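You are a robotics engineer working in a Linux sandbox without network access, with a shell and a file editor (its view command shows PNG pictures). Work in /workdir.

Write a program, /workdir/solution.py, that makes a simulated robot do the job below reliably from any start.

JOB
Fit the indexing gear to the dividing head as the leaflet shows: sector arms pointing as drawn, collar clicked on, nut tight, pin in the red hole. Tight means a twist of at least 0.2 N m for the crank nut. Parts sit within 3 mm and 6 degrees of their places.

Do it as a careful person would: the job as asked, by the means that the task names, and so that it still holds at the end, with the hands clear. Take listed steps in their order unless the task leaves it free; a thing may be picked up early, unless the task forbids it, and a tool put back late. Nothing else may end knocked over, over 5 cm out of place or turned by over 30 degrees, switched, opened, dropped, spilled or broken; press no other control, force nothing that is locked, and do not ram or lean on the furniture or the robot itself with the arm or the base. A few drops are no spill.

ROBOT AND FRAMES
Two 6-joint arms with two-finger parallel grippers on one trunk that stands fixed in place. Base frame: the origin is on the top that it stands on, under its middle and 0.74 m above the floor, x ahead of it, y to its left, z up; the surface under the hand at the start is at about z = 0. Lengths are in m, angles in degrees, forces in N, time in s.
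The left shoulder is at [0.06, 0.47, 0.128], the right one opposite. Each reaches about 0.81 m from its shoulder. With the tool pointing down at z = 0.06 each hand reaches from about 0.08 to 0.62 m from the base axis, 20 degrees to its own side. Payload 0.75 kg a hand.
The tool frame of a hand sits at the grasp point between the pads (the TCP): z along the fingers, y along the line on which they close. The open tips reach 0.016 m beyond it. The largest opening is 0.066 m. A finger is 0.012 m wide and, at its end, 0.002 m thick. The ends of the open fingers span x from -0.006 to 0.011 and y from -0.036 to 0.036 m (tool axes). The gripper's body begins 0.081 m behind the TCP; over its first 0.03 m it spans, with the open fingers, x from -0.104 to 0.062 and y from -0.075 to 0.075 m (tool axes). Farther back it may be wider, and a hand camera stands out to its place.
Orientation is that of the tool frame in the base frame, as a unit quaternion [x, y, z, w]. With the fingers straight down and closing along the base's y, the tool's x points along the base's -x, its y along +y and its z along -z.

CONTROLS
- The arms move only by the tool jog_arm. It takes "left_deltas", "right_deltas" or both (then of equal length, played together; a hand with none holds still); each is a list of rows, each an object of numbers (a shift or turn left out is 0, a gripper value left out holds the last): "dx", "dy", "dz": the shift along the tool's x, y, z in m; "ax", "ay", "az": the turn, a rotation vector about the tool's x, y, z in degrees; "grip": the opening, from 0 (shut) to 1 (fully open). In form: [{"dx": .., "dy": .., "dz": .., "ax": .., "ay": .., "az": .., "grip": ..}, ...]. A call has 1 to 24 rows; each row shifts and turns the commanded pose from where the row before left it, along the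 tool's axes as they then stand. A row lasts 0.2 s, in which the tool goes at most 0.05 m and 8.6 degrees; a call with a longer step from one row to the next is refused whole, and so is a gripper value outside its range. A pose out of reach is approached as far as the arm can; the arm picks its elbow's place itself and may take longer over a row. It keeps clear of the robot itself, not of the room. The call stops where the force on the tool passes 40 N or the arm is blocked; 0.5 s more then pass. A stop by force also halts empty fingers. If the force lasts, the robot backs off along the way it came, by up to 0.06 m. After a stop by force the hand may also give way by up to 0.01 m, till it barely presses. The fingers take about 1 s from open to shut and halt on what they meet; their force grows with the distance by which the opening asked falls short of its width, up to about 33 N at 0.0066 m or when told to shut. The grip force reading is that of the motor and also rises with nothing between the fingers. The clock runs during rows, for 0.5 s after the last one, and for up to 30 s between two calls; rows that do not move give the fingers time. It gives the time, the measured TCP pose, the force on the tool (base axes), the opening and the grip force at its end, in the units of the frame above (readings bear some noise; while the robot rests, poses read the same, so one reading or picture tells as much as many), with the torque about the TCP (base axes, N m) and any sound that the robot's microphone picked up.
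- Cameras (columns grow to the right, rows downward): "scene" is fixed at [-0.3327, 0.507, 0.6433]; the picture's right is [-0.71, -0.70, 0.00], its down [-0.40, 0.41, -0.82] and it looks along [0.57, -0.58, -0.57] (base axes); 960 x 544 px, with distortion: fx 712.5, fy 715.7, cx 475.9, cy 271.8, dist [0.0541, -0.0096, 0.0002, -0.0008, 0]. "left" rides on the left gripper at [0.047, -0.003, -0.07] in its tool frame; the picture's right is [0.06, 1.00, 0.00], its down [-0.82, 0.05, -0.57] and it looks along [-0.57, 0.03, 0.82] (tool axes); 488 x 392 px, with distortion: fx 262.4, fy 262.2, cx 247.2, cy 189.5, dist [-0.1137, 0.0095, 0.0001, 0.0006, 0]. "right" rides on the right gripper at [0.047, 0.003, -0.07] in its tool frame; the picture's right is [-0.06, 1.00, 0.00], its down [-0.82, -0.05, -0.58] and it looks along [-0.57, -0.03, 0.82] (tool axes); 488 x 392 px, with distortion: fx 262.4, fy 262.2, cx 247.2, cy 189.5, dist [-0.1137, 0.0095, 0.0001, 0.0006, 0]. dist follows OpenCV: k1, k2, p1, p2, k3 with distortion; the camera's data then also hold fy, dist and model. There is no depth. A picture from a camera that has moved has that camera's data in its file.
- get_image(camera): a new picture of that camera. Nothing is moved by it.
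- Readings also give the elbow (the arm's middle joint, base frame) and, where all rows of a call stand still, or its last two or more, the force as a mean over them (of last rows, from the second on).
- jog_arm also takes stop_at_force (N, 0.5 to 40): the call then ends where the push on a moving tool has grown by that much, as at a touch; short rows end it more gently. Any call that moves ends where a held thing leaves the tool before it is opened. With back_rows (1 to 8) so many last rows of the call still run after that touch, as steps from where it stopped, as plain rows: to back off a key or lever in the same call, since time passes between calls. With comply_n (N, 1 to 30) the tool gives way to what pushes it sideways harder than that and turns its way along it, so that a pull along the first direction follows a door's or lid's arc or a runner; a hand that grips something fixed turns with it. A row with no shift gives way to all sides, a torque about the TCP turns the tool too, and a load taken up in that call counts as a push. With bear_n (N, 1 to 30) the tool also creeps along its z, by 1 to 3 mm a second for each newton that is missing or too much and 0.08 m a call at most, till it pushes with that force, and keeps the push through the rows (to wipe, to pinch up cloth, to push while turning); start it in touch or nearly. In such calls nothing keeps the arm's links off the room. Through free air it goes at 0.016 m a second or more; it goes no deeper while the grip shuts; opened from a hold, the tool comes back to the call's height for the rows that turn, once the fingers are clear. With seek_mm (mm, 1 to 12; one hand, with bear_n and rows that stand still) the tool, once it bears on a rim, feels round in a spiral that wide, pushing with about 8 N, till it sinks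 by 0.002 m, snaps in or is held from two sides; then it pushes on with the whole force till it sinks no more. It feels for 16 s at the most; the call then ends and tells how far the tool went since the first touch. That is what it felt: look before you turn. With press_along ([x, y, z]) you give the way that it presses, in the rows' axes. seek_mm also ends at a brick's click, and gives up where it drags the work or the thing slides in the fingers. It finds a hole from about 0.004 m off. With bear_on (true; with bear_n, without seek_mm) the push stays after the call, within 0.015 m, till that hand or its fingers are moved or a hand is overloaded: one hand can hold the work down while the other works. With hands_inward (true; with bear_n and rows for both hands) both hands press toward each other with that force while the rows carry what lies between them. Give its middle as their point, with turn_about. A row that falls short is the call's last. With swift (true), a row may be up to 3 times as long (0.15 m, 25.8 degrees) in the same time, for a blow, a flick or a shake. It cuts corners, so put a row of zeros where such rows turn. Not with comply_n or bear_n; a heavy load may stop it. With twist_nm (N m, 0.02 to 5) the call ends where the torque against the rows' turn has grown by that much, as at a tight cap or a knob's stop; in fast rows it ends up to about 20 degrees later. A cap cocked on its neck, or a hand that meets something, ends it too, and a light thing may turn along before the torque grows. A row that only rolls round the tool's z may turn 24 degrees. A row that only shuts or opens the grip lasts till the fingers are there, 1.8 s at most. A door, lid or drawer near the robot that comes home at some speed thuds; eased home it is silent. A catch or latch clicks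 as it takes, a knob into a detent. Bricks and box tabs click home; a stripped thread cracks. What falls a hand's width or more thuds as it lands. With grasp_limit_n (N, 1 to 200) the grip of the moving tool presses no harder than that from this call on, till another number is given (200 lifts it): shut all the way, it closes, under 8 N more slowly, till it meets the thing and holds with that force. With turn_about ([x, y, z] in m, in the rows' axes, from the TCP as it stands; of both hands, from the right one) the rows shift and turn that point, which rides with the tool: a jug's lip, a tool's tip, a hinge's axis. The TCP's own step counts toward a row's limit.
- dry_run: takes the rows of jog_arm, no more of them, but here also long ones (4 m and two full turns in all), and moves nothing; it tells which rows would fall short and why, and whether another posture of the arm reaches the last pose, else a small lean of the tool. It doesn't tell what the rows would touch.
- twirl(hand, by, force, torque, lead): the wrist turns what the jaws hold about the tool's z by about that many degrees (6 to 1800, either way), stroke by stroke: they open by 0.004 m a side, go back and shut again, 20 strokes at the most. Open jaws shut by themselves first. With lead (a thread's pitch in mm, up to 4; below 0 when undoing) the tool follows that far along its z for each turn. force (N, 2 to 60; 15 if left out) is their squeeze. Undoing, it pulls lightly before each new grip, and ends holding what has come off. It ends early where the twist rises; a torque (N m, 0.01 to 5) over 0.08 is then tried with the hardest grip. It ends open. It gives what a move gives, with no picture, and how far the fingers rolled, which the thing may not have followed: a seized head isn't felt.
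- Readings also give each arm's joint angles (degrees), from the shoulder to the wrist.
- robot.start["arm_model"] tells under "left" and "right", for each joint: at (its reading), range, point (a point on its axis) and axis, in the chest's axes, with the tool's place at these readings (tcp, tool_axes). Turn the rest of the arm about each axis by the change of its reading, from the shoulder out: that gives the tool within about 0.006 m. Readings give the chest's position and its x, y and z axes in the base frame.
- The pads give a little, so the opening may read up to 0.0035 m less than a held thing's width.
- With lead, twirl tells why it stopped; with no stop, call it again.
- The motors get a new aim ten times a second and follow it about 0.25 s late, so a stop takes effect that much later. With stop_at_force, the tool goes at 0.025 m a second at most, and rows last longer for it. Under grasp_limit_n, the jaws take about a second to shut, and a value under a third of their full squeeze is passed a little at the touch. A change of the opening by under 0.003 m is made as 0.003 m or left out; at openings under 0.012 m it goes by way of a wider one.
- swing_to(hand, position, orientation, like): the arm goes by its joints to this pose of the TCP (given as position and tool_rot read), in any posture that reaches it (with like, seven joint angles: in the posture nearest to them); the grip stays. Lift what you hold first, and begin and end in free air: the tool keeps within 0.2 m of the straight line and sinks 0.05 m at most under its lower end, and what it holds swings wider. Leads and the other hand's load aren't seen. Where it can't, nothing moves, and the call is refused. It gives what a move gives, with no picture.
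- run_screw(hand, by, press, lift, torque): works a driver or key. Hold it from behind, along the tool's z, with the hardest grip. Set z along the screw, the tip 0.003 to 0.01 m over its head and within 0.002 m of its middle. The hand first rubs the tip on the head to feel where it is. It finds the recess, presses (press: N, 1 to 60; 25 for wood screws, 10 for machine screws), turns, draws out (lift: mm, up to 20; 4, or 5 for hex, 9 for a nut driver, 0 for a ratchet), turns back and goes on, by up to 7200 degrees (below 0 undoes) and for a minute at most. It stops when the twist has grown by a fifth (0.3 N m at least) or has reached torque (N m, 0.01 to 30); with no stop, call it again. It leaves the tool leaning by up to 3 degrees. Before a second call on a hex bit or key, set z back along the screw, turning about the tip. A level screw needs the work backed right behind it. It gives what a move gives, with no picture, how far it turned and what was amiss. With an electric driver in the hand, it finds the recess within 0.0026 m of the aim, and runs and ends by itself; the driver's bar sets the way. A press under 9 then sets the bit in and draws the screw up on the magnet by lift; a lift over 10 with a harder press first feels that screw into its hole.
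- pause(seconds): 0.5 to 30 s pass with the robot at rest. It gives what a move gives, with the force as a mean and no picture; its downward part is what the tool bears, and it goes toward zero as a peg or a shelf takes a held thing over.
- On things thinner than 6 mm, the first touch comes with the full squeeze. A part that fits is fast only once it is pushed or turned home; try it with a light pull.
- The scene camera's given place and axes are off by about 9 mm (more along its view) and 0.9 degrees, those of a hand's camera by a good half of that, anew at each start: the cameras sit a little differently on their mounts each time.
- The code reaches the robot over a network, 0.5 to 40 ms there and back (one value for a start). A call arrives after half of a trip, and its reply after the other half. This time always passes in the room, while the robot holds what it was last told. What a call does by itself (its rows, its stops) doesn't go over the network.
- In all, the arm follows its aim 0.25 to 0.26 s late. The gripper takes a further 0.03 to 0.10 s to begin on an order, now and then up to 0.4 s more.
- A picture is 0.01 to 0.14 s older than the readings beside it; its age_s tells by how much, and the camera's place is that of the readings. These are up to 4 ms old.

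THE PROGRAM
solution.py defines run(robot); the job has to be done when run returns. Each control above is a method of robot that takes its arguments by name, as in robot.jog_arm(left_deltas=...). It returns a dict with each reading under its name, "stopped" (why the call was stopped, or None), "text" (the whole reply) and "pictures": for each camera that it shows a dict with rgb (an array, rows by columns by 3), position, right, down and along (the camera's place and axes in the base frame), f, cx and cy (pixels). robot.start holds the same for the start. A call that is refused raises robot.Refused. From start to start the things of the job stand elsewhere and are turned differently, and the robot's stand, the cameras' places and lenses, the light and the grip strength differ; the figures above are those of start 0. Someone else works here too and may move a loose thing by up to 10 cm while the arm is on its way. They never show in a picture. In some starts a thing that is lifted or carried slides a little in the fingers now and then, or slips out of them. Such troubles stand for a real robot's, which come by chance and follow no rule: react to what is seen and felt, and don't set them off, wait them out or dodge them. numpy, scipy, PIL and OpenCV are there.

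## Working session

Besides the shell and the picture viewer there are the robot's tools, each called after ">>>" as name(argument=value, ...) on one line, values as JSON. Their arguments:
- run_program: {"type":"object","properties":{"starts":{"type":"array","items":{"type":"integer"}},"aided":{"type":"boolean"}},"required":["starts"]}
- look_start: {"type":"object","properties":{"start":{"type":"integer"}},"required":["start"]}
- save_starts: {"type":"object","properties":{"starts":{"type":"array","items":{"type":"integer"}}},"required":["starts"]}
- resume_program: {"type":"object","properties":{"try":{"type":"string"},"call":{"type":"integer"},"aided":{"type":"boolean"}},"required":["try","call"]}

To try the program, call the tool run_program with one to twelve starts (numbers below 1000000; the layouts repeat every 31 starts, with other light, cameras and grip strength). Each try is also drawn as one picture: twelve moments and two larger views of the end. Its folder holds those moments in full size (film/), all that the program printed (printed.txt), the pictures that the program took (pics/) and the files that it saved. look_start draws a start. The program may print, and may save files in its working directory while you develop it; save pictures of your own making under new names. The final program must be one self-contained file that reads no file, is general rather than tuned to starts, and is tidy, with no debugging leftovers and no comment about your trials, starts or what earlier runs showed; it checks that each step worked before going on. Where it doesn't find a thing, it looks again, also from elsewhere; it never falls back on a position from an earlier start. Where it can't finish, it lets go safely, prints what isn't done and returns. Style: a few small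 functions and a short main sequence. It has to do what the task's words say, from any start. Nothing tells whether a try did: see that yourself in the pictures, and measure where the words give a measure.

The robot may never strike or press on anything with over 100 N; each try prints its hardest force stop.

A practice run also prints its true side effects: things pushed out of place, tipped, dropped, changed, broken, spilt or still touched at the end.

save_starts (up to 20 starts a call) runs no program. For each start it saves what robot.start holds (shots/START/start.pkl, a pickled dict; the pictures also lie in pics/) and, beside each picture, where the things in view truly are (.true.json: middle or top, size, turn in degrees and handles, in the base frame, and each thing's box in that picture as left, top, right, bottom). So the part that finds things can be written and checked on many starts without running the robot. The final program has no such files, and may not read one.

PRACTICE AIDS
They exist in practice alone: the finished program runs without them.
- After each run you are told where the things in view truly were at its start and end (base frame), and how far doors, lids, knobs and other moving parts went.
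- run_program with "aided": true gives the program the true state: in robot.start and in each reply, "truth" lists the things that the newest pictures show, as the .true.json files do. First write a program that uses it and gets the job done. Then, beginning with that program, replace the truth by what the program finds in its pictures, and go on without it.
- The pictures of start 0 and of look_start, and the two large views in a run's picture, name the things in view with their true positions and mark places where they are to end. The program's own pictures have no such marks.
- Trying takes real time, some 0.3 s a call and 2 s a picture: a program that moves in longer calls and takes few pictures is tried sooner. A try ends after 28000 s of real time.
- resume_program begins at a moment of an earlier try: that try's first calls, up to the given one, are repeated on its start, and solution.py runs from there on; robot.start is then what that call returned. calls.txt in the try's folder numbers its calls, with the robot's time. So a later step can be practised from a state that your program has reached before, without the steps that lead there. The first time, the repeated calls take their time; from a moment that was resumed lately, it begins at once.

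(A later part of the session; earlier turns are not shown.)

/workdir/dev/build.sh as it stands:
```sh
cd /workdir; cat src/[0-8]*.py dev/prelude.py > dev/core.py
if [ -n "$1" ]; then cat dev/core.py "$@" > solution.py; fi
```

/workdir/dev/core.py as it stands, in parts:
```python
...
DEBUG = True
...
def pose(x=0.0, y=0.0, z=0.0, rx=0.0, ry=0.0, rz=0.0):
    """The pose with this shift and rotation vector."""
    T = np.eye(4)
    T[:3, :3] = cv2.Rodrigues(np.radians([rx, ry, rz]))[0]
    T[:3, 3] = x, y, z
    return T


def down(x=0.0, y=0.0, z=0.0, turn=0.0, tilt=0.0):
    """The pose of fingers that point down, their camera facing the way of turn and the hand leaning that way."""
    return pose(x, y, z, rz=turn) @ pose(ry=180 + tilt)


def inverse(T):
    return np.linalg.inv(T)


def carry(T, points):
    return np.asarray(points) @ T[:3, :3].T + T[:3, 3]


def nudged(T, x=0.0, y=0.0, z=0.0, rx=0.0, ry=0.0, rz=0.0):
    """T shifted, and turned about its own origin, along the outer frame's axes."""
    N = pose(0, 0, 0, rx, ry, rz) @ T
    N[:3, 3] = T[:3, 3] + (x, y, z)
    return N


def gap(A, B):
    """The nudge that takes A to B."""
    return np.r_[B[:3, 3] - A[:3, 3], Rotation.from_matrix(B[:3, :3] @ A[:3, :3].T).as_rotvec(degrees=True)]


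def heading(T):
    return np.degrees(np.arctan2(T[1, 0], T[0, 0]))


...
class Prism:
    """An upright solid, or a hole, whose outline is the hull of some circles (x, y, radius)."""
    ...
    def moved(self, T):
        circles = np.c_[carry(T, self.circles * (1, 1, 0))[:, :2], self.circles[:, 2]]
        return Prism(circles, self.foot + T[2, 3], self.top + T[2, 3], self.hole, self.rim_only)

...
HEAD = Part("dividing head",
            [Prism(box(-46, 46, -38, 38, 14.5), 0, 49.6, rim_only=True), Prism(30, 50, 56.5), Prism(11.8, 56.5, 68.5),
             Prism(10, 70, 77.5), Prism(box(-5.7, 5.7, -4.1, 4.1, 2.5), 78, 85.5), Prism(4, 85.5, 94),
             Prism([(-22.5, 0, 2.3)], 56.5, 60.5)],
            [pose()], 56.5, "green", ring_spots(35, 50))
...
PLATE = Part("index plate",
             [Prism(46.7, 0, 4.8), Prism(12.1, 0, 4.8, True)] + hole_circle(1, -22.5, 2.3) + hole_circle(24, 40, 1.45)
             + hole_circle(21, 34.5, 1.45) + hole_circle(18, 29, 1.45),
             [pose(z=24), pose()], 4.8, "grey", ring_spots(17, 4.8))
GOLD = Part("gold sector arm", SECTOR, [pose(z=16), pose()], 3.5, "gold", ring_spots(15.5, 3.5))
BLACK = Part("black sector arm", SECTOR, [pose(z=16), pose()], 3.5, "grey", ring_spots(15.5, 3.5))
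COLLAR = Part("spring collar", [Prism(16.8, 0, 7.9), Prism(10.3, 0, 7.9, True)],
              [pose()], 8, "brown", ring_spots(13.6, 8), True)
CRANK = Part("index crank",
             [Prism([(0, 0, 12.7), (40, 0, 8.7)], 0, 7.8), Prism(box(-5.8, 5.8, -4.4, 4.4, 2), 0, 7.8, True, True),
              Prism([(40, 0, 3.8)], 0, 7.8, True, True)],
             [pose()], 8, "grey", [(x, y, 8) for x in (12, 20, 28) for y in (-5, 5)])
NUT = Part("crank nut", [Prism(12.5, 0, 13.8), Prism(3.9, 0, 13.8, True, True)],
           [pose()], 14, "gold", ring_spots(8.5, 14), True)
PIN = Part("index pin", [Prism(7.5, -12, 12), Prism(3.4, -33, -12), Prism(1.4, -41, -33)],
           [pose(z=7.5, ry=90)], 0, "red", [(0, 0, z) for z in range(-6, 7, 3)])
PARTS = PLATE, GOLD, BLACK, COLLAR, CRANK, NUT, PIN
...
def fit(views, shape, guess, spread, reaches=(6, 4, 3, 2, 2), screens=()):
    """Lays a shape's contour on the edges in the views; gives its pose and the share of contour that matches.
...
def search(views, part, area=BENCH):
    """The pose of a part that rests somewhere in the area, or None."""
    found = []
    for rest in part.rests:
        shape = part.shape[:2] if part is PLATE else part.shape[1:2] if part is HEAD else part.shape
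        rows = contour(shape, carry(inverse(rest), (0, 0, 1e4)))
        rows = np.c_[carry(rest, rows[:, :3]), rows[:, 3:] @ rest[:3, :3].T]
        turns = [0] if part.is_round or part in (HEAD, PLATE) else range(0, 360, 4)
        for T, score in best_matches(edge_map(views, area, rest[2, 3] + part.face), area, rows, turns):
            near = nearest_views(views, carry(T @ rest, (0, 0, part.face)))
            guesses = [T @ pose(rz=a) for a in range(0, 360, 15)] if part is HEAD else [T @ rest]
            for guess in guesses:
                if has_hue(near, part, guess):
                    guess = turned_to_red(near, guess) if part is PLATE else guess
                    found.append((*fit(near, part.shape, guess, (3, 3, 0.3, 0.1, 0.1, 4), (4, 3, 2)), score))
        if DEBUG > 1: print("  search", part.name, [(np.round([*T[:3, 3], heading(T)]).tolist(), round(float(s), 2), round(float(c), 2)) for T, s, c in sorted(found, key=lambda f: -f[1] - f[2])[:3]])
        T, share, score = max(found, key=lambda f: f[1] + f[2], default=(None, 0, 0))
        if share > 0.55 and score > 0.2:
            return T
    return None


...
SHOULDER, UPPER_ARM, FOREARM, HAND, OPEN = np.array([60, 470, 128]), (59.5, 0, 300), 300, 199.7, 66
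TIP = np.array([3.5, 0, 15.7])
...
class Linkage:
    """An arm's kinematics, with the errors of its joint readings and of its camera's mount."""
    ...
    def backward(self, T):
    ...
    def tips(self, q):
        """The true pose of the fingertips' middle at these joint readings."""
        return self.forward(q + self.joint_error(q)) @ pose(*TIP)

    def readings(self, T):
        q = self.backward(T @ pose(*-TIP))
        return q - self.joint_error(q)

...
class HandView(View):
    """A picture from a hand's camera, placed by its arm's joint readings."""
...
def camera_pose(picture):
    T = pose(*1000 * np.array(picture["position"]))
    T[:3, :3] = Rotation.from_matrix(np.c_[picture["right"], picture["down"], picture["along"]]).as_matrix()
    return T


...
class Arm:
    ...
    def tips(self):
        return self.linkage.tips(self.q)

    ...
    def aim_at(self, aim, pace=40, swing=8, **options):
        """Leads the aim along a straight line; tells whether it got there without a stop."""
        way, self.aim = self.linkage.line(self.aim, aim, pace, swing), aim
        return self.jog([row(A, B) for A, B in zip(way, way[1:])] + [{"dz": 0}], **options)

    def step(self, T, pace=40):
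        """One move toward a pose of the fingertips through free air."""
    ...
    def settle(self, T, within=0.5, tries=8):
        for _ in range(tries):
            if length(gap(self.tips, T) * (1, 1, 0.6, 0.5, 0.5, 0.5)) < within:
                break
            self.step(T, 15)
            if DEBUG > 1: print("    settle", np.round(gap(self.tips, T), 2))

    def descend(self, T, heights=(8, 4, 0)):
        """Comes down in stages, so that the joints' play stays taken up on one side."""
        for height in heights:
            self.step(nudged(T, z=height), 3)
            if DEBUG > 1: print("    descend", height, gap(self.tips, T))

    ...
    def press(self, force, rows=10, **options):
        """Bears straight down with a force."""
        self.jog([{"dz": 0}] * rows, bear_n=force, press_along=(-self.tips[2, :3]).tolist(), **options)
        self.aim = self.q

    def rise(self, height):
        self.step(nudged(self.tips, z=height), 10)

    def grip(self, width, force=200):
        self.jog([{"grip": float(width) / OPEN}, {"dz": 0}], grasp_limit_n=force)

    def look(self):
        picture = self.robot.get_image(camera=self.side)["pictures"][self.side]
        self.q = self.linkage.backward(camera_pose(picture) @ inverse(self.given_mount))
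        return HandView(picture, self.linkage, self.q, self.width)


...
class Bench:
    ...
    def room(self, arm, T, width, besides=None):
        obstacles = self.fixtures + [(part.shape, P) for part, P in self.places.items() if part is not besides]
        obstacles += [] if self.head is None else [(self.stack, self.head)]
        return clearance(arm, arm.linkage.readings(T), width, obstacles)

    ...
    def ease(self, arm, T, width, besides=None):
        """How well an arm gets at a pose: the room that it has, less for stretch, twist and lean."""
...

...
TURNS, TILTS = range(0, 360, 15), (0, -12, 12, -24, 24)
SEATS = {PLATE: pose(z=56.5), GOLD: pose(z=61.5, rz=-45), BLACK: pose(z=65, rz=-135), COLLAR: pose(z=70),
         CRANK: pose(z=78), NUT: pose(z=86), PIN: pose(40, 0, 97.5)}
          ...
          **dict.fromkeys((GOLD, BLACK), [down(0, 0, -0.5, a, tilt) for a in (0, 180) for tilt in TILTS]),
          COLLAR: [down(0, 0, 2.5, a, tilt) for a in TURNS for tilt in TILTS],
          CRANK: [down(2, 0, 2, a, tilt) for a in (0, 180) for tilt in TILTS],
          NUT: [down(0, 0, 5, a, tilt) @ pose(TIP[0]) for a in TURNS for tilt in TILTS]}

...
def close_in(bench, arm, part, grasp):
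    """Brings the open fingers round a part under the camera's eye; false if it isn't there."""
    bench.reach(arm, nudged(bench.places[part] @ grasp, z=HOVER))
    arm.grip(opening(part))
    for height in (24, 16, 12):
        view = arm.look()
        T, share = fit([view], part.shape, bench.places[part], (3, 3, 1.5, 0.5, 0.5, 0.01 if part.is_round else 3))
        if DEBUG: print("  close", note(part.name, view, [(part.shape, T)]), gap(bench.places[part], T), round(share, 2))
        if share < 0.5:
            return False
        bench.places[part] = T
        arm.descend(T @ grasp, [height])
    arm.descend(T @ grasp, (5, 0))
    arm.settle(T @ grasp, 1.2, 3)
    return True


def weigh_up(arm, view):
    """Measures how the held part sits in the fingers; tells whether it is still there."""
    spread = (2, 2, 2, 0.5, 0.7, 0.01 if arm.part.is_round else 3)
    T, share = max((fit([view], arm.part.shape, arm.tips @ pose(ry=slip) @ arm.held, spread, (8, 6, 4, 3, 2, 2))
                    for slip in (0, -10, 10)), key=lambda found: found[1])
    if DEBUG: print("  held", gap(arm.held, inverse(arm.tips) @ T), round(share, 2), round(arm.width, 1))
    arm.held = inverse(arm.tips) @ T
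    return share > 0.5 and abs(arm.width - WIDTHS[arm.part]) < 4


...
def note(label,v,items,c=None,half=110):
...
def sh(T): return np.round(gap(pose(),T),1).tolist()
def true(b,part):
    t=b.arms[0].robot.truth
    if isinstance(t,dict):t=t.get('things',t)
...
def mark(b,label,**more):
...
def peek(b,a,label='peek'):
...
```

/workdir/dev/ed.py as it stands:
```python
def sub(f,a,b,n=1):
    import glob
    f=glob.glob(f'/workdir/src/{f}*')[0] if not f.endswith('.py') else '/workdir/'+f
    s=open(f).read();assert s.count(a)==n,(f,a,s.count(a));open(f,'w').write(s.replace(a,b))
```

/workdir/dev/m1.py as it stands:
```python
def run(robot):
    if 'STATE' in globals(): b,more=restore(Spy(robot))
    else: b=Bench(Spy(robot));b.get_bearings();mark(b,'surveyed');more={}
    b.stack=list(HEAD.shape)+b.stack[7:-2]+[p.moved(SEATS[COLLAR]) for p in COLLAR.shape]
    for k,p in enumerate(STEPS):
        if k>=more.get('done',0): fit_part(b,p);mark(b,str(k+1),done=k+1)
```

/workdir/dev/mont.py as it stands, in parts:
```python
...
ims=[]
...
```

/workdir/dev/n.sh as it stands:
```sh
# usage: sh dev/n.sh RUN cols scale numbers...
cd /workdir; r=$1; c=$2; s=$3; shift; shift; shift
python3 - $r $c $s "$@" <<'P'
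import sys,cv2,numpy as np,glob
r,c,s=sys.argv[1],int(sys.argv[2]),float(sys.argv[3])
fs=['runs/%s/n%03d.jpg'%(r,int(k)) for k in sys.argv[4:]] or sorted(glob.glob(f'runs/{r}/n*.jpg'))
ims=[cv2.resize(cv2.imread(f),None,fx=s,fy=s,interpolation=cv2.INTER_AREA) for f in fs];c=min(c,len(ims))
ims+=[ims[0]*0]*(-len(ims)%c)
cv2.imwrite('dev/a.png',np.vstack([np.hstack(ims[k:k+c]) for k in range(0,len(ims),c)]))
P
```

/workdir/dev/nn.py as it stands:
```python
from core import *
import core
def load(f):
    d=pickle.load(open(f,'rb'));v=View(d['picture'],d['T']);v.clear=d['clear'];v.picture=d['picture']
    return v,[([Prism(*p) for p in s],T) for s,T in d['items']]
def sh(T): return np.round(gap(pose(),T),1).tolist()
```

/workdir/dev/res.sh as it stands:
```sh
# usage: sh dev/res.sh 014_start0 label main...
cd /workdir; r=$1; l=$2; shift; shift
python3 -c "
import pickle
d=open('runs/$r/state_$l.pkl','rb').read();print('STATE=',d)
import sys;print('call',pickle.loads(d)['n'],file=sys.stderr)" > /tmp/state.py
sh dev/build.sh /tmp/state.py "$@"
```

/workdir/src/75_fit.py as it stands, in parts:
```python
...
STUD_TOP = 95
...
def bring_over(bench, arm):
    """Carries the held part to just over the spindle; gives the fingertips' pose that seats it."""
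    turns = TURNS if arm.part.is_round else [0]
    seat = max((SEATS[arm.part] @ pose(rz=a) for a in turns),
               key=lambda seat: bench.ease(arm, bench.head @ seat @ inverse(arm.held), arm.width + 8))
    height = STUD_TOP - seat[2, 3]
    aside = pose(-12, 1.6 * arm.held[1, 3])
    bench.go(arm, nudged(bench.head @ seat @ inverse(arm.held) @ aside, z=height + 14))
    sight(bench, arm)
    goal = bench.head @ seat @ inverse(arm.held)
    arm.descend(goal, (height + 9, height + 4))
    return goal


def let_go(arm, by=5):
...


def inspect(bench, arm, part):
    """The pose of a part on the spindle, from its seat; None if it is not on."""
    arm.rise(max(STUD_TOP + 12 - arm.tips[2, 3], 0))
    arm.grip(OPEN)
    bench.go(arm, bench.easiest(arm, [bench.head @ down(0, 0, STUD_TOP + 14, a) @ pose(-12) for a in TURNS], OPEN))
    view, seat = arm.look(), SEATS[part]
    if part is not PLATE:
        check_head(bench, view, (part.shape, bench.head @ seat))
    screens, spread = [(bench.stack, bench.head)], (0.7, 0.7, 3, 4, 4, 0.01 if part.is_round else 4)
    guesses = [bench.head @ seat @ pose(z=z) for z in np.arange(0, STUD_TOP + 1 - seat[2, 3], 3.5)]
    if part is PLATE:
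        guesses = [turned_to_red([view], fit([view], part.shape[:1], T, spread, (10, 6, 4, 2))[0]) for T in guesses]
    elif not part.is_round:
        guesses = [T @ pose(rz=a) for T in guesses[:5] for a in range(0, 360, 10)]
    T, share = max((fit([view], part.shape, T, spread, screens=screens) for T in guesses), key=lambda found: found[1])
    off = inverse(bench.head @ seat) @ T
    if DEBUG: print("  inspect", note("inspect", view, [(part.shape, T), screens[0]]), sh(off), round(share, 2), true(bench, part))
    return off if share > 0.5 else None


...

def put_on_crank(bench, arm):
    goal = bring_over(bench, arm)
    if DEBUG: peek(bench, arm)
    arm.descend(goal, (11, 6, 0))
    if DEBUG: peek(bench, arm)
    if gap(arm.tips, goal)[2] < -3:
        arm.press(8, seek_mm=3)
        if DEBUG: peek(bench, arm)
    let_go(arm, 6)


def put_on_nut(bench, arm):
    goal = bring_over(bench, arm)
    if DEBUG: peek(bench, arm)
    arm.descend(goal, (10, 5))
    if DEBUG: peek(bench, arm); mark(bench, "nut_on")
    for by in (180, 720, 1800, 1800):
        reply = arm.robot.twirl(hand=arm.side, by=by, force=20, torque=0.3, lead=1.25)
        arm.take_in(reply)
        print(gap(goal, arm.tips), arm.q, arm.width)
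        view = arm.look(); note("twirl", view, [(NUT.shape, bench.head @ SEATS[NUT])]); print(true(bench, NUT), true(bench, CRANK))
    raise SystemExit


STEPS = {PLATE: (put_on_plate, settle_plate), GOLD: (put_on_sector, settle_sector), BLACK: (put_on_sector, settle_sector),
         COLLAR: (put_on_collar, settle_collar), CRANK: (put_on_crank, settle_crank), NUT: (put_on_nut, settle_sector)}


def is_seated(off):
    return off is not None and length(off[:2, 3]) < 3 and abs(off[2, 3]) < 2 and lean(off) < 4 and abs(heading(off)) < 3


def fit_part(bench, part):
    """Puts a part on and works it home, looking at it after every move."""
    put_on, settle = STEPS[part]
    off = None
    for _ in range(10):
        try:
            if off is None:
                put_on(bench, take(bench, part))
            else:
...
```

View /workdir/dev/a.png

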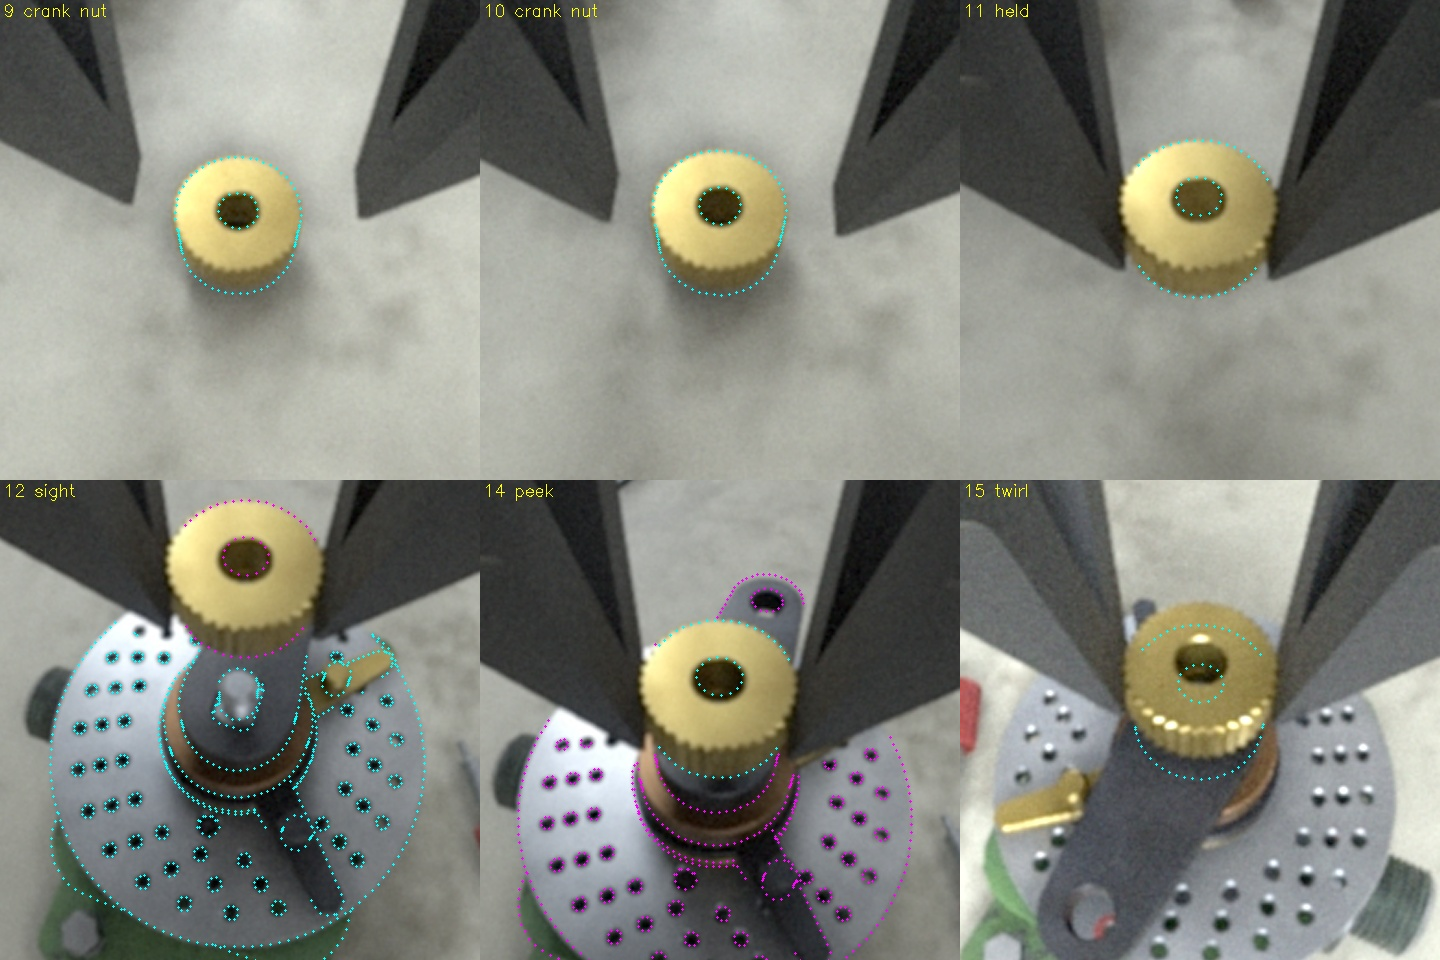

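```bash
cd /workdir && cat > /tmp/e.py <<'E'
from ed import sub
s=open('src/75_fit.py').read()
a=s.index('def put_on_nut');b=s.index('STEPS = ')
s=s[:a]+'''def put_on_nut(bench, arm):
    goal = bring_over(bench, arm)
    if DEBUG: peek(bench, arm)
    arm.descend(goal, (10, 5))
    if DEBUG: peek(bench, arm); mark(bench, "nut_on")
    def tell(l):
        t=[x for x in arm.text.split("\\n") if "torque" in x and arm.side in x];arm.look();print(l, sh(inverse(bench.head) @ arm.tips @ pose(-TIP[0]))[:3], round(arm.q[5],1), round(arm.aim[5],1), round(arm.width,1), t, true(bench, NUT))
    arm.grip(0, 12)
    arm.roll(-130); tell("back")
    for k in range(12):
        free = arm.roll(130, twist_nm=0.1); tell("on")
        if not free: break
        arm.grip(35)
        arm.roll(-130)
        turn = heading(inverse(bench.head) @ arm.tips) + 180
        arm.settle(bench.head @ down(0, 0, 95, turn) @ pose(TIP[0]), 1.2, 3)
        arm.grip(0, 12)
    mark(bench, "nut_down")
    arm.grip(0)
    for k in range(6):
        arm.roll(arm.aim[5] + 1.5); tell("tight")
    raise SystemExit


'''+s[b:]
open('src/75_fit.py','w').write(s)
sub('50','''    def rise(self''','''    def roll(self, to, swing=8, **options):
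        """Turns the wrist alone; tells whether it got there without a stop."""
        return self.aim_at(np.r_[self.aim[:5], to], swing=swing, **options)

    def rise(self''')
sub('25','[Prism(12.5, 0, 13.8), Prism(3.9, 0, 13.8, True, True)]','[Prism(12.5, 1, 13), Prism(4.1, 0, 14, True, True)]')
sub('70','spread = (2, 2, 2, 0.5','spread = (2, 2, 0.3, 0.5')
sub('70','(3, 3, 1.5, 0.5, 0.5,','(3, 3, 0.2, 0.5, 0.5,')
sub('dev/m1.py',"    b.stack=list(HEAD.shape)+b.stack[7:-2]+[p.moved(SEATS[COLLAR]) for p in COLLAR.shape]\n","")
E
./py /tmp/e.py; sh dev/res.sh 023_start0 5 dev/m1.py
```

```text
call 261
```

>>> resume_program(try="023_start0", call=261, aided=true)

```text
start 0: the program ran to its end; ended at 585 s after 110 calls; force stops 0; side effects: dv nut is still touched; picture: runs/024_start0/film.png
truly, at the start (base frame, m): index plate middle [0.275, 0.201, 0.027], turned -17.0 degrees; gold sector arm middle [0.323, -0.137, 0.022], turned -106.0 degrees; black sector arm middle [0.301, -0.214, 0.022], turned -106.0 degrees; index crank middle [0.345, 0.005, 0.004], turned 87.0 degrees; index pin middle [0.107, -0.005, 0.008], turned -148.0 degrees; spring collar middle [0.175, 0.25, 0.004], turned 20.0 degrees; crank nut middle [0.08, 0.123, 0.007], turned -113.0 degrees; arm rest middle [0.313, -0.172, 0.008], turned -106.0 degrees; disc rest middle [0.275, 0.201, 0.012], turned -52.0 degrees; leaflet middle [0.522, 0.043, 0.133], turned -88.0 degrees; pin block middle [0.11, -0.3, 0.015], turned -90.0 degrees
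truly, at the end (base frame, m): index plate middle [0.19, 0.01, 0.059], turned -89.0 degrees; gold sector arm middle [0.18, 0.0, 0.067], turned -135.0 degrees; black sector arm middle [0.18, 0.019, 0.071], turned 135.0 degrees; index crank middle [0.19, -0.008, 0.082], turned -91.0 degrees; index pin middle [0.107, -0.005, 0.008], turned -148.0 degrees; spring collar middle [0.19, 0.01, 0.074], turned -11.0 degrees; crank nut middle [0.19, 0.01, 0.094], turned 142.0 degrees; disc rest middle [0.275, 0.201, 0.012], turned -52.0 degrees; arm rest middle [0.313, -0.172, 0.008], turned -106.0 degrees; pin block middle [0.11, -0.3, 0.015], turned -90.0 degrees; leaflet middle [0.522, 0.043, 0.133], turned -88.0 degrees
2.2, 0.5, 7.3, -0.3, -0.2, 90.1] [([0.19, 0.01, 0.101], -120.0, 6, [0.092, 0.11])]
MARK nut_on 285
back [0.3, -1.0, 99.3] -130.2 -130.0 25.1 ['left_ft_torque: [0.38, 0.2, 0.01]'] [([0.189, 0.01, 0.103], 13.0, 7, [0.094, 0.112])]
on [0.5, -0.6, 99.7] 129.5 130.0 25.1 ['left_ft_torque: [-0.14, 0.11, 0.04]'] [([0.19, 0.01, 0.103], 114.0, 7, [0.094, 0.112])]
on [0.1, -0.1, 93.4] 129.6 130.0 25.3 ['left_ft_torque: [0.14, -0.09, 0.06]'] [([0.19, 0.01, 0.099], -139.0, 0, [0.092, 0.106])]
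on [0.4, -0.3, 93.2] 129.2 130.0 25.5 ['left_ft_torque: [-0.4, 0.04, 0.12]'] [([0.19, 0.01, 0.099], -38.0, 0, [0.092, 0.106])]
on [0.3, 0.2, 94.5] 129.8 130.0 25.3 ['left_ft_torque: [0.44, 0.0, 0.03]'] [([0.19, 0.01, 0.098], 70.0, 0, [0.091, 0.105])]
on [0.1, -0.7, 94.0] 129.7 130.0 25.3 ['left_ft_torque: [-0.46, 0.05, 0.11]'] [([0.19, 0.01, 0.097], 173.0, 0, [0.09, 0.104])]
on [-0.1, -0.6, 94.9] 129.8 130.0 25.5 ['left_ft_torque: [0.06, -0.09, 0.07]'] [([0.19, 0.01, 0.096], -84.0, 0, [0.089, 0.103])]
on [-0.0, -0.7, 93.6] 129.9 130.0 25.1 ['left_ft_torque: [-0.5, 0.04, 0.1]'] [([0.19, 0.01, 0.095], 19.0, 0, [0.088, 0.102])]
on [-0.1, -0.2, 94.8] 130.2 130.0 25.1 ['left_ft_torque: [0.02, -0.08, 0.07]'] [([0.19, 0.01, 0.094], 121.0, 0, [0.087, 0.101])]
   [357 jog_arm] stopped in row 12 (left hand): the torque grew by the amount asked; the commanded pose is now the measured one
  stop [-75.  25.  77.  -2.  79. -58.] [-74.  23.  75.  -0.  78. 130.]
on [-2.6, -13.7, 97.0] -57.6 -57.7 13.1 ['left_ft_torque: [0.25, 0.01, 0.02]', 'stopped in row 12 (left hand): the torque grew by the amount asked; the commanded pose is now the measured one'] [([0.19, 0.01, 0.094], 108.0, 0, [0.087, 0.101])]
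MARK nut_down 358
tight [-2.2, -16.1, 96.7] -56.5 -56.2 0.0 ['left_ft_torque: [-0.3, -0.13, 0.1]'] [([0.19, 0.01, 0.094], 141.0, 0, [0.087, 0.101])]
tight [-2.2, -15.9, 97.0] -55.1 -54.7 0.0 ['left_ft_torque: [-0.29, -0.2, 0.01]'] [([0.19, 0.01, 0.094], 141.0, 0, [0.087, 0.101])]
tight [-2.1, -16.2, 96.8] -53.7 -53.2 0.0 ['left_ft_torque: [0.47, 0.21, 0.06]'] [([0.19, 0.01, 0.094], 142.0, 0, [0.087, 0.101])]
tight [-1.9, -16.2, 96.9] -52.0 -51.7 0.0 ['left_ft_torque: [-0.32, -0.17, 0.01]'] [([0.19, 0.01, 0.094], 142.0, 0, [0.087, 0.101])]
tight [-1.9, -16.5, 96.8] -50.3 -50.2 0.0 ['left_ft_torque: [-0.3, -0.17, 0.07]'] [([0.19, 0.01, 0.094], 142.0, 0, [0.087, 0.101])]
tight [-2.1, -16.2, 96.7] -48.9 -48.7 0.0 ['left_ft_torque: [-0.32, -0.22, 0.03]'] [([0.19, 0.01, 0.094], 142.0, 0, [0.087, 0.101])]
```

```bash
cd /workdir && head -18 runs/024_start0/printed.txt; ./py dev/mont.py dev/a.png 3 1 1 $(ls runs/024_start0/pics/*.png | tail -18 | head -2) $(ls runs/024_start0/pics/*.png | tail -9 | head -4)
```

```text
take crank nut left [-87.1  10.7 118.6  -0.4  49.6  -7.2] 0 31.9
  close 0 [ 0.5 -0.8 -0.  -0.2  0.  -0. ] 0.93
  close 1 [-0.2 -0.4  0.  -0.2 -0.  -0. ] 0.8
  close 2 [ 0.  -0.1  0.  -0.2 -0.1 -0. ] 0.75
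  held [-0.3 -0.4  0.2 -0.  -0.   0. ] 0.77 24.5
  grasp [-0.2  0.2 -0.8  0.  -0.2 -0. ]
  held [ 0.4 -0.1  0.1 -0.  -0.1 -0. ] 0.7 24.3
  head [ 0.2  0.   0.2 -0.1 -0.   0. ] 0.83
  sight 4
  held [-0.8 -0.2 -0.6  0.1 -9.8 -0. ] 0.79 24.3
  peek 5 [0.8, 0.3, 13.6, -5.6, -9.4, 89.7] [([0.189, 0.012, 0.107], -113.0, 0, [0.1, 0.114])]
  held [-1.  -0.   0.9  0.  10.   0. ] 0.93 24.5
  peek 6 [2.2, 0.5, 7.3, -0.3, -0.2, 90.1] [([0.19, 0.01, 0.101], -120.0, 6, [0.092, 0.11])]
MARK nut_on 285
back [0.3, -1.0, 99.3] -130.2 -130.0 25.1 ['left_ft_torque: [0.38, 0.2, 0.01]'] [([0.189, 0.01, 0.103], 13.0, 7, [0.094, 0.112])]
on [0.5, -0.6, 99.7] 129.5 130.0 25.1 ['left_ft_torque: [-0.14, 0.11, 0.04]'] [([0.19, 0.01, 0.103], 114.0, 7, [0.094, 0.112])]
on [0.1, -0.1, 93.4] 129.6 130.0 25.3 ['left_ft_torque: [0.14, -0.09, 0.06]'] [([0.19, 0.01, 0.099], -139.0, 0, [0.092, 0.106])]
on [0.4, -0.3, 93.2] 129.2 130.0 25.5 ['left_ft_torque: [-0.4, 0.04, 0.12]'] [([0.19, 0.01, 0.099], -38.0, 0, [0.092, 0.106])]
```

View /workdir/dev/a.png

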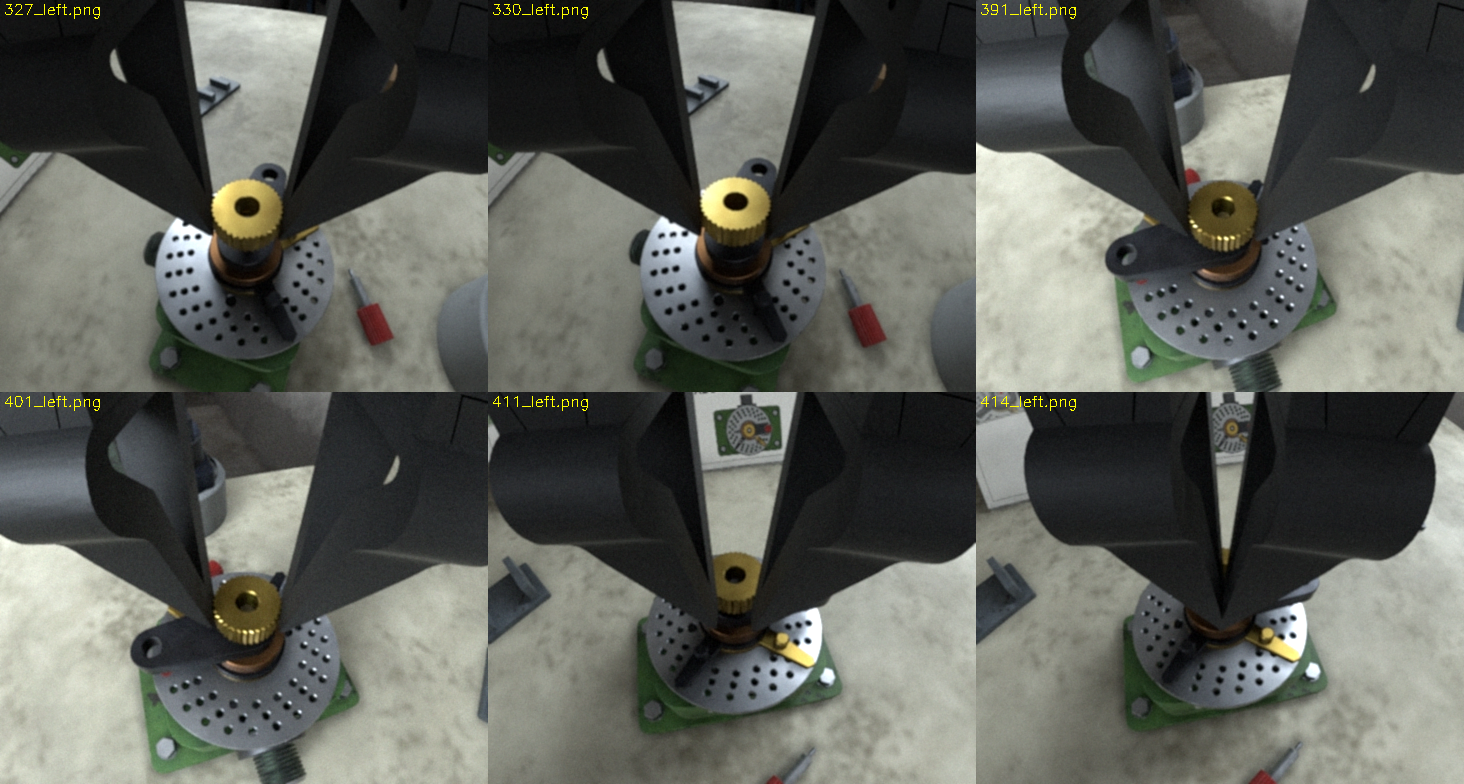

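```bash
cd /workdir
cat > /tmp/t.py <<'E'
from nn import *
import os,core,json
def pic(f,like):
    j=json.load(open(f+'.json'));p=dict(like.picture);p['rgb']=cv2.imread(f+'.png')[...,::-1].copy();return p,j
st=pickle.load(open('runs/024_start0/state_nut_on.pkl','rb'));gm,mount,err=st['arms'][0][:3];L=Linkage(SHOULDER,mount);L.errors=err
stack=[Prism(*p) for p in st['stack']];v0,_=load('runs/024_start0/n005.pkl')
out=[]
for n,P in((327,pose(-2,-1,100)),(391,pose(z=88)),(401,pose(z=87.1)),(411,pose(z=87.05))):
    p,j=pic('runs/024_start0/pics/%d_left'%n,v0);q=L.backward(camera_pose(j)@inverse(gm));v=HandView(p,L,q,25 if n<411 else 13)
    H,s=fit([v],stack,st['head'],(2,2,1,.3,.3,1),screens=[(NUT.shape,st['head']@P)]);print(gap(st['head'],H),s);out.append((v,H@P))
    print(sh(inverse(L.tips(q))@H@P))
os.chdir('runs/tmp');os.system('rm -f n*')
for v,T in out: note('n',v,[(NUT.shape+[Prism(12,0,14,rim_only=True)],T)],carry(T,(0,0,7)),50)
E
./py /tmp/t.py; sh dev/n.sh tmp 2 1
```

```text
[ 0.3  0.3 -0.1  0.2 -0.  -0.1] 0.8135838150289018
[-1.3, -0.5, 3.3, 23.4, -178.3, -0.0]
[ 0.1 -0.2  0.1  0.  -0.1 -0. ] 0.851782363977486
[-2.7, -0.1, 5.5, -148.0, -101.9, 0.2]
[ 0.1  0.1  0.2  0.   0.1 -0. ] 0.8339552238805971
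[-3.1, -0.1, 7.5, 148.6, 101.4, 0.1]
[-0.3  0.3  0.1  0.1  0.2  0.3] 0.8140900195694716
[-17.7, 0.9, 9.3, -109.1, 140.8, -0.8]
```

View /workdir/dev/a.png

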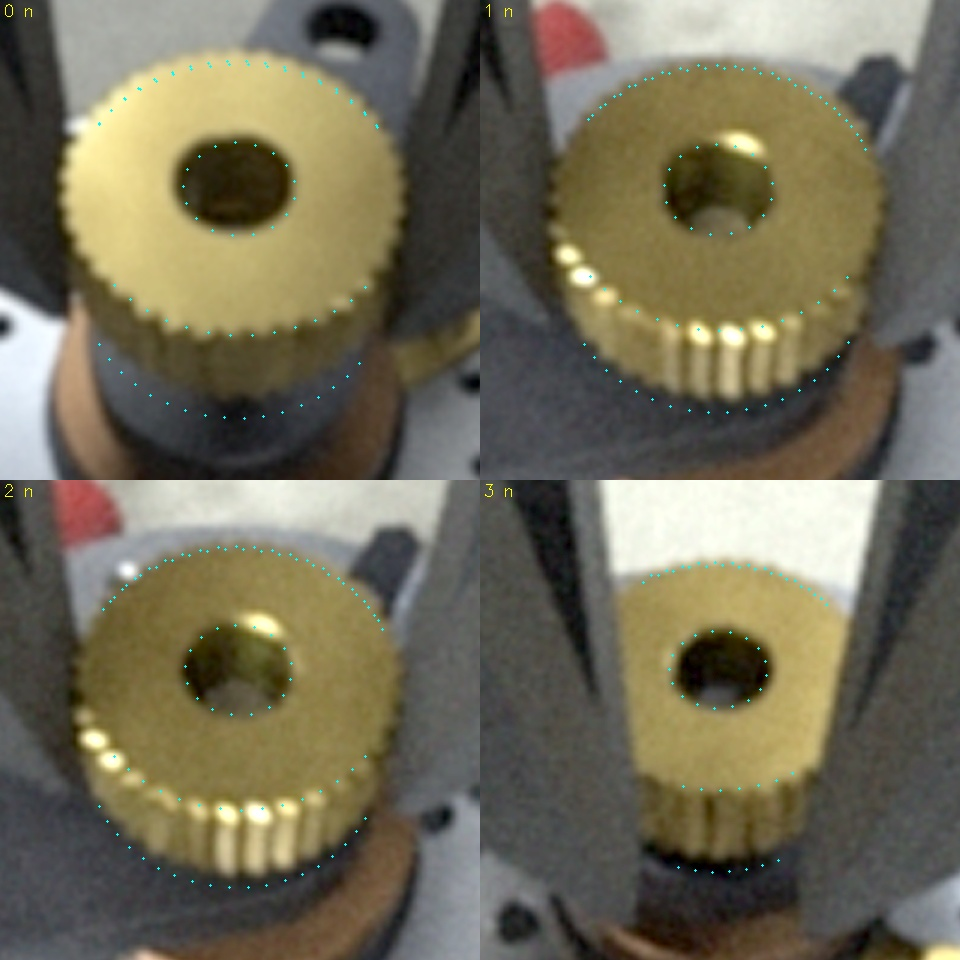

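```bash
cd /workdir && cat > /tmp/e.py <<'E'
from ed import sub
s=open('src/75_fit.py').read()
a=s.index('def put_on_nut');b=s.index('STEPS = ')
s=s[:a]+'''def put_on_nut(bench, arm):
    goal = bring_over(bench, arm)
    for x,y in ((3,0),(0,-3),(0,0)):
        goal = nudged(bench.head @ SEATS[NUT] @ pose(rz=heading(inverse(bench.head) @ arm.tips @ arm.held)) @ inverse(arm.held), x, y)
        arm.descend(goal, (18, 14, 10, 5))
        peek(bench, arm)
        arm.press(8, seek_mm=4)
        peek(bench, arm)
        if x or y: arm.rise(16)
    mark(bench, "nut_on")
    def tell(l):
        t=[x for x in arm.text.split("\\n") if "ft_torque" in x and arm.side in x];arm.look();print(l, sh(inverse(bench.head) @ arm.tips @ pose(-TIP[0]))[:3], round(arm.q[5],1), round(arm.aim[5],1), round(arm.width,1), t[0].split()[-1], true(bench, NUT)[0][1:])
    for k in range(12):
        arm.grip(35)
        arm.roll(-130)
        turn = heading(inverse(bench.head) @ arm.tips) + 180
        arm.settle(bench.head @ down(0, 0, 89, turn) @ pose(TIP[0]), 1.2, 3)
        arm.grip(0)
        free = arm.roll(130, 4, twist_nm=0.12); tell("on")
        if not free: break
    mark(bench, "nut_down")
    for k in range(6):
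        arm.roll(arm.aim[5] + 1.5); tell("tight")
    raise SystemExit


'''+s[b:]
open('src/75_fit.py','w').write(s)
sub('25','[Prism(12.5, 1, 13), Prism(4.1, 0, 14, True, True)],\n          ','[Prism(12.6, 3.3, 13.6), Prism(12.2, 4, 14, rim_only=True), Prism(4.3, 0, 14, True, True)],\n          ')
sub('70','for slip in (0, -10, 10)','for slip in (0,)')
E
./py /tmp/e.py; sh dev/res.sh 023_start0 5 dev/m1.py
```

```text
call 261
```

>>> resume_program(try="023_start0", call=261, aided=true)

```text
start 0: the program ran to its end; ended at 458 s after 63 calls; force stops 0; side effects: none; picture: runs/025_start0/film.png
truly, at the start (base frame, m): index plate middle [0.275, 0.201, 0.027], turned -17.0 degrees; gold sector arm middle [0.323, -0.137, 0.022], turned -106.0 degrees; black sector arm middle [0.301, -0.214, 0.022], turned -106.0 degrees; index crank middle [0.345, 0.005, 0.004], turned 87.0 degrees; index pin middle [0.107, -0.005, 0.008], turned -148.0 degrees; spring collar middle [0.175, 0.25, 0.004], turned 20.0 degrees; crank nut middle [0.08, 0.123, 0.007], turned -113.0 degrees; arm rest middle [0.313, -0.172, 0.008], turned -106.0 degrees; disc rest middle [0.275, 0.201, 0.012], turned -52.0 degrees; leaflet middle [0.522, 0.043, 0.133], turned -88.0 degrees; pin block middle [0.11, -0.3, 0.015], turned -90.0 degrees
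truly, at the end (base frame, m): index plate middle [0.19, 0.01, 0.059], turned -89.0 degrees; gold sector arm middle [0.18, 0.0, 0.067], turned -135.0 degrees; black sector arm middle [0.18, 0.02, 0.071], turned 135.0 degrees; index crank middle [0.19, -0.008, 0.082], turned -90.0 degrees; index pin middle [0.107, -0.005, 0.008], turned -148.0 degrees; spring collar middle [0.19, 0.01, 0.074], turned -11.0 degrees; crank nut middle [0.226, -0.006, 0.068], turned -120.0 degrees; disc rest middle [0.275, 0.201, 0.012], turned -52.0 degrees; arm rest middle [0.313, -0.172, 0.008], turned -106.0 degrees; pin block middle [0.11, -0.3, 0.015], turned -90.0 degrees; leaflet middle [0.522, 0.043, 0.133], turned -88.0 degrees
[-0.2 -0.3  0.  -0.2 -0.4  0. ] 0.94 24.3
  grasp [-0.2  0.2 -1.   0.3  0.3 -0.3]
  held [ 0.  -0.1 -0.  -0.1 -0.2 -0. ] 0.86 24.3
  head [ 0.2 -0.   0.5 -0.   0.  -0. ] 0.83
  sight 4
  held [ 0.  -0.1 -0.1  0.2 -0.3  0. ] 0.93 24.3
  peek 5 [1.4, 3.9, 8.7, -0.6, -0.6, 89.8] [([0.194, 0.009, 0.102], -112.0, 1, [0.095, 0.109])]
   [287 jog_arm] the left tool went since the first touch: [-0.002, -0.0047, -0.0091] | stopped in row 10 (left hand): it sank and bears again, or is held from two sides; the commanded pose is now the measured one
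  stop [-74.  26.  77.  -1.  74.   4.] [-74.  24.  75.  -1.  79.   5.]
  held [ 0.4  0.2  0.  -0.   0.1  0. ] 0.26 24.5
  peek 6 [6.9, 2.0, -1.1, -1.5, -2.0, 90.1] [([0.192, 0.004, 0.097], -121.0, 41, [0.08, 0.114])]
  held [ 1.2 -0.6  0.1  0.2  0.1  0. ] 0.44 24.5
  peek 7 [2.6, -1.5, 4.0, -0.2, 0.5, 90.2] [([0.189, 0.006, 0.105], -128.0, 48, [0.087, 0.124])]
   [295 jog_arm] the left tool went since the first touch: [0.0007, -0.0011, -0.0032] | stopped in row 10 (left hand): it sank and bears again, or is held from two sides; the commanded pose is now the measured one
  stop [-75.  26.  77.  -0.  75.   3.] [-74.  27.  75.  -1.  78.   4.]
  held [ 0.3 -1.6  0.   0.  -0.1 -0. ] 0.2 23.6
  peek 8 [6.7, -1.4, -3.2, -0.9, -2.0, 90.8] [([0.191, 0.002, 0.101], -136.0, 60, [0.081, 0.12])]
  held [ 2.3 -0.1  0.   0.1  0.1  0. ] 0.31 23.4
  peek 9 [-2.7, 0.0, 5.4, -0.1, -0.1, 90.6] [([0.193, 0.009, 0.109], -138.0, 62, [0.09, 0.129])]
   [303 jog_arm] the left tool went since the first touch: [0.0042, -0.0009, -0.004]
  held [-0.5 -2.4 -0.   0.   0.1 -0. ] 0.34 21.9
  peek 10 [0.1, 1.5, -4.0, -0.9, -0.3, 90.3] [([0.197, 0.006, 0.104], -156.0, 83, [0.085, 0.122])]
MARK nut_on 304
   [311 jog_arm] stopped in row 3 (left hand): the torque grew by the amount asked; the commanded pose is now the measured one
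  stop [ -74.   26.   77.   -0.   76. -128.] [-75.  23.  76.  -1.  77. 130.]
on [-0.4, 0.3, 87.4] -127.8 -128.0 7.6 -0.23] (-120.0, 180, [0.061, 0.075])
MARK nut_down 312
tight [-0.4, 0.2, 87.4] -127.9 -126.5 7.4 0.13] (-120.0, 180, [0.061, 0.075])
tight [-0.6, -0.0, 87.4] -127.1 -125.0 7.4 0.28] (-120.0, 180, [0.061, 0.075])
tight [-0.4, 0.4, 87.6] -125.6 -123.5 7.4 0.24] (-120.0, 180, [0.061, 0.075])
tight [-0.5, 0.2, 87.6] -123.8 -122.0 7.4 0.23] (-120.0, 180, [0.061, 0.075])
tight [-0.8, 0.1, 87.9] -122.9 -120.5 7.4 0.23] (-120.0, 180, [0.061, 0.075])
tight [-0.6, 0.3, 87.7] -121.4 -119.0 7.4 0.29] (-120.0, 180, [0.061, 0.075])
```

```bash
cd /workdir
cat > /tmp/e.py <<'E'
from ed import sub
s=open('src/75_fit.py').read()
a=s.index('def put_on_crank');b=s.index('def is_seated')
s=s[:a]+'''def put_on_crank(bench, arm):
    goal = bring_over(bench, arm)
    arm.descend(goal, (16, 11, 6, 2, 0))
    if DEBUG: peek(bench, arm)
    let_go(arm, 6)


def put_on_nut(bench, arm):
    goal = bring_over(bench, arm)
    if DEBUG: peek(bench, arm)
    arm.descend(goal, (10, 8, 6.5))
    if DEBUG: peek(bench, arm)
    let_go(arm, 9)


def settle_nut(bench, arm, part, off):
    """Runs the nut down in strokes of the wrist and tightens it."""
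    def tell(l):
        t=[x for x in arm.text.split("\\n") if "ft_torque" in x and arm.side in x];arm.look();print(l, sh(inverse(bench.head) @ arm.tips @ pose(-TIP[0]))[:3], round(arm.q[5],1), round(arm.aim[5],1), round(arm.width,1), t[0].split()[-1], true(bench, NUT)[0][1:])
    for k in range(12):
        arm.grip(36)
        arm.roll(-130)
        goal = bench.head @ down(0, 0, 89, heading(inverse(bench.head) @ arm.tips) + 180) @ pose(TIP[0])
        arm.descend(goal, (16, 8) if k == 0 else ())
        arm.settle(goal, 0.9, 4)
        arm.grip(0)
        free = arm.roll(130, 4, twist_nm=0.12); tell("on")
        if not free: break
    mark(bench, "nut_down")
    for k in range(5):
        arm.roll(arm.aim[5] + 1.5); tell("tight")
    arm.grip(36)


def put_on_pin(bench, arm):
    if DEBUG: mark(bench, "pin_held")
    goal = bring_over(bench, arm)
    if DEBUG: peek(bench, arm)
    arm.descend(goal, (27, 22, 17, 12, 8))
    if DEBUG: peek(bench, arm)
    let_go(arm, 10)
    arm.step(arm.tips @ pose(z=-20), 8)


STEPS = {PLATE: (put_on_plate, settle_plate), GOLD: (put_on_sector, settle_sector), BLACK: (put_on_sector, settle_sector),
         COLLAR: (put_on_collar, settle_collar), CRANK: (put_on_crank, settle_crank), NUT: (put_on_nut, settle_nut),
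         PIN: (put_on_pin, settle_sector)}


'''+s[b:]
open('src/75_fit.py','w').write(s)
sub('75','turns = TURNS if arm.part.is_round else [0]','turns = TURNS if arm.part.is_round else [0]')
sub('75','height = STUD_TOP - seat[2, 3]','height = 29 if arm.part is PIN else STUD_TOP - seat[2, 3]')
sub('75','''    aside = pose(-12, 1.6 * arm.held[1, 3])
''','''    aside = pose(-12, 1.6 * arm.held[1, 3])
    if DEBUG: print("  over", arm.linkage.readings(bench.head @ seat @ inverse(arm.held)), round(bench.room(arm, bench.head @ seat @ inverse(arm.held), arm.width + 8)))
''')
sub('75','''key=lambda seat: bench.ease(arm, bench.head @ seat @ inverse(arm.held), arm.width + 8))''','''key=lambda seat: bench.ease(arm, nudged(bench.head @ seat @ inverse(arm.held), z=45), arm.width + 8))''')
sub('75','''    arm.descend(goal, (height + 9, height + 4))
''','''    arm.descend(goal, (height + 9, height + 5))
    arm.settle(nudged(goal, z=height + 3), 0.8, 5)
''')
sub('50','(1, 1, 0.6, 0.5, 0.5, 0.5)','(1, 1, 0.5, 0.3, 0.3, 0.3)')
sub('70','0.01 if part.is_round else 3','3')
sub('70','0.01 if arm.part.is_round else 3','3')
sub('75','0.01 if part.is_round else 4','4')
sub('75','np.arange(0, STUD_TOP + 1 - seat[2, 3], 3.5)','np.arange(0, max(STUD_TOP + 1 - seat[2, 3], 15), 3.5)')
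sub('75','''    arm.rise(max(STUD_TOP + 12 - arm.tips[2, 3], 0))''','''    height = max(STUD_TOP, SEATS[part][2, 3] + 18) + 14
    arm.rise(max(height - arm.tips[2, 3], 0))''')
sub('75','down(0, 0, STUD_TOP + 14, a) @ pose(-12)','down(*SEATS[part][:2, 3] / 2, height, a) @ pose(-12)')
sub('25','''for z in range(-6, 7, 3)])''','''for z in range(-6, 7, 3)], True)''')
sub('35','turns = [0] if part.is_round or part in (HEAD, PLATE) else','turns = [0] if part in (HEAD, PLATE, COLLAR, NUT) else')
sub('70','''for a in TURNS for tilt in TILTS]}''','''for a in TURNS for tilt in TILTS],
          PIN: [pose(ry=-90) @ down(0, 0, 0, 180, tilt) @ pose(z=4.5) for tilt in (-28,)]}''')
E
./py /tmp/e.py; sh dev/res.sh 023_start0 5 dev/m1.py
```

```text
call 261
```

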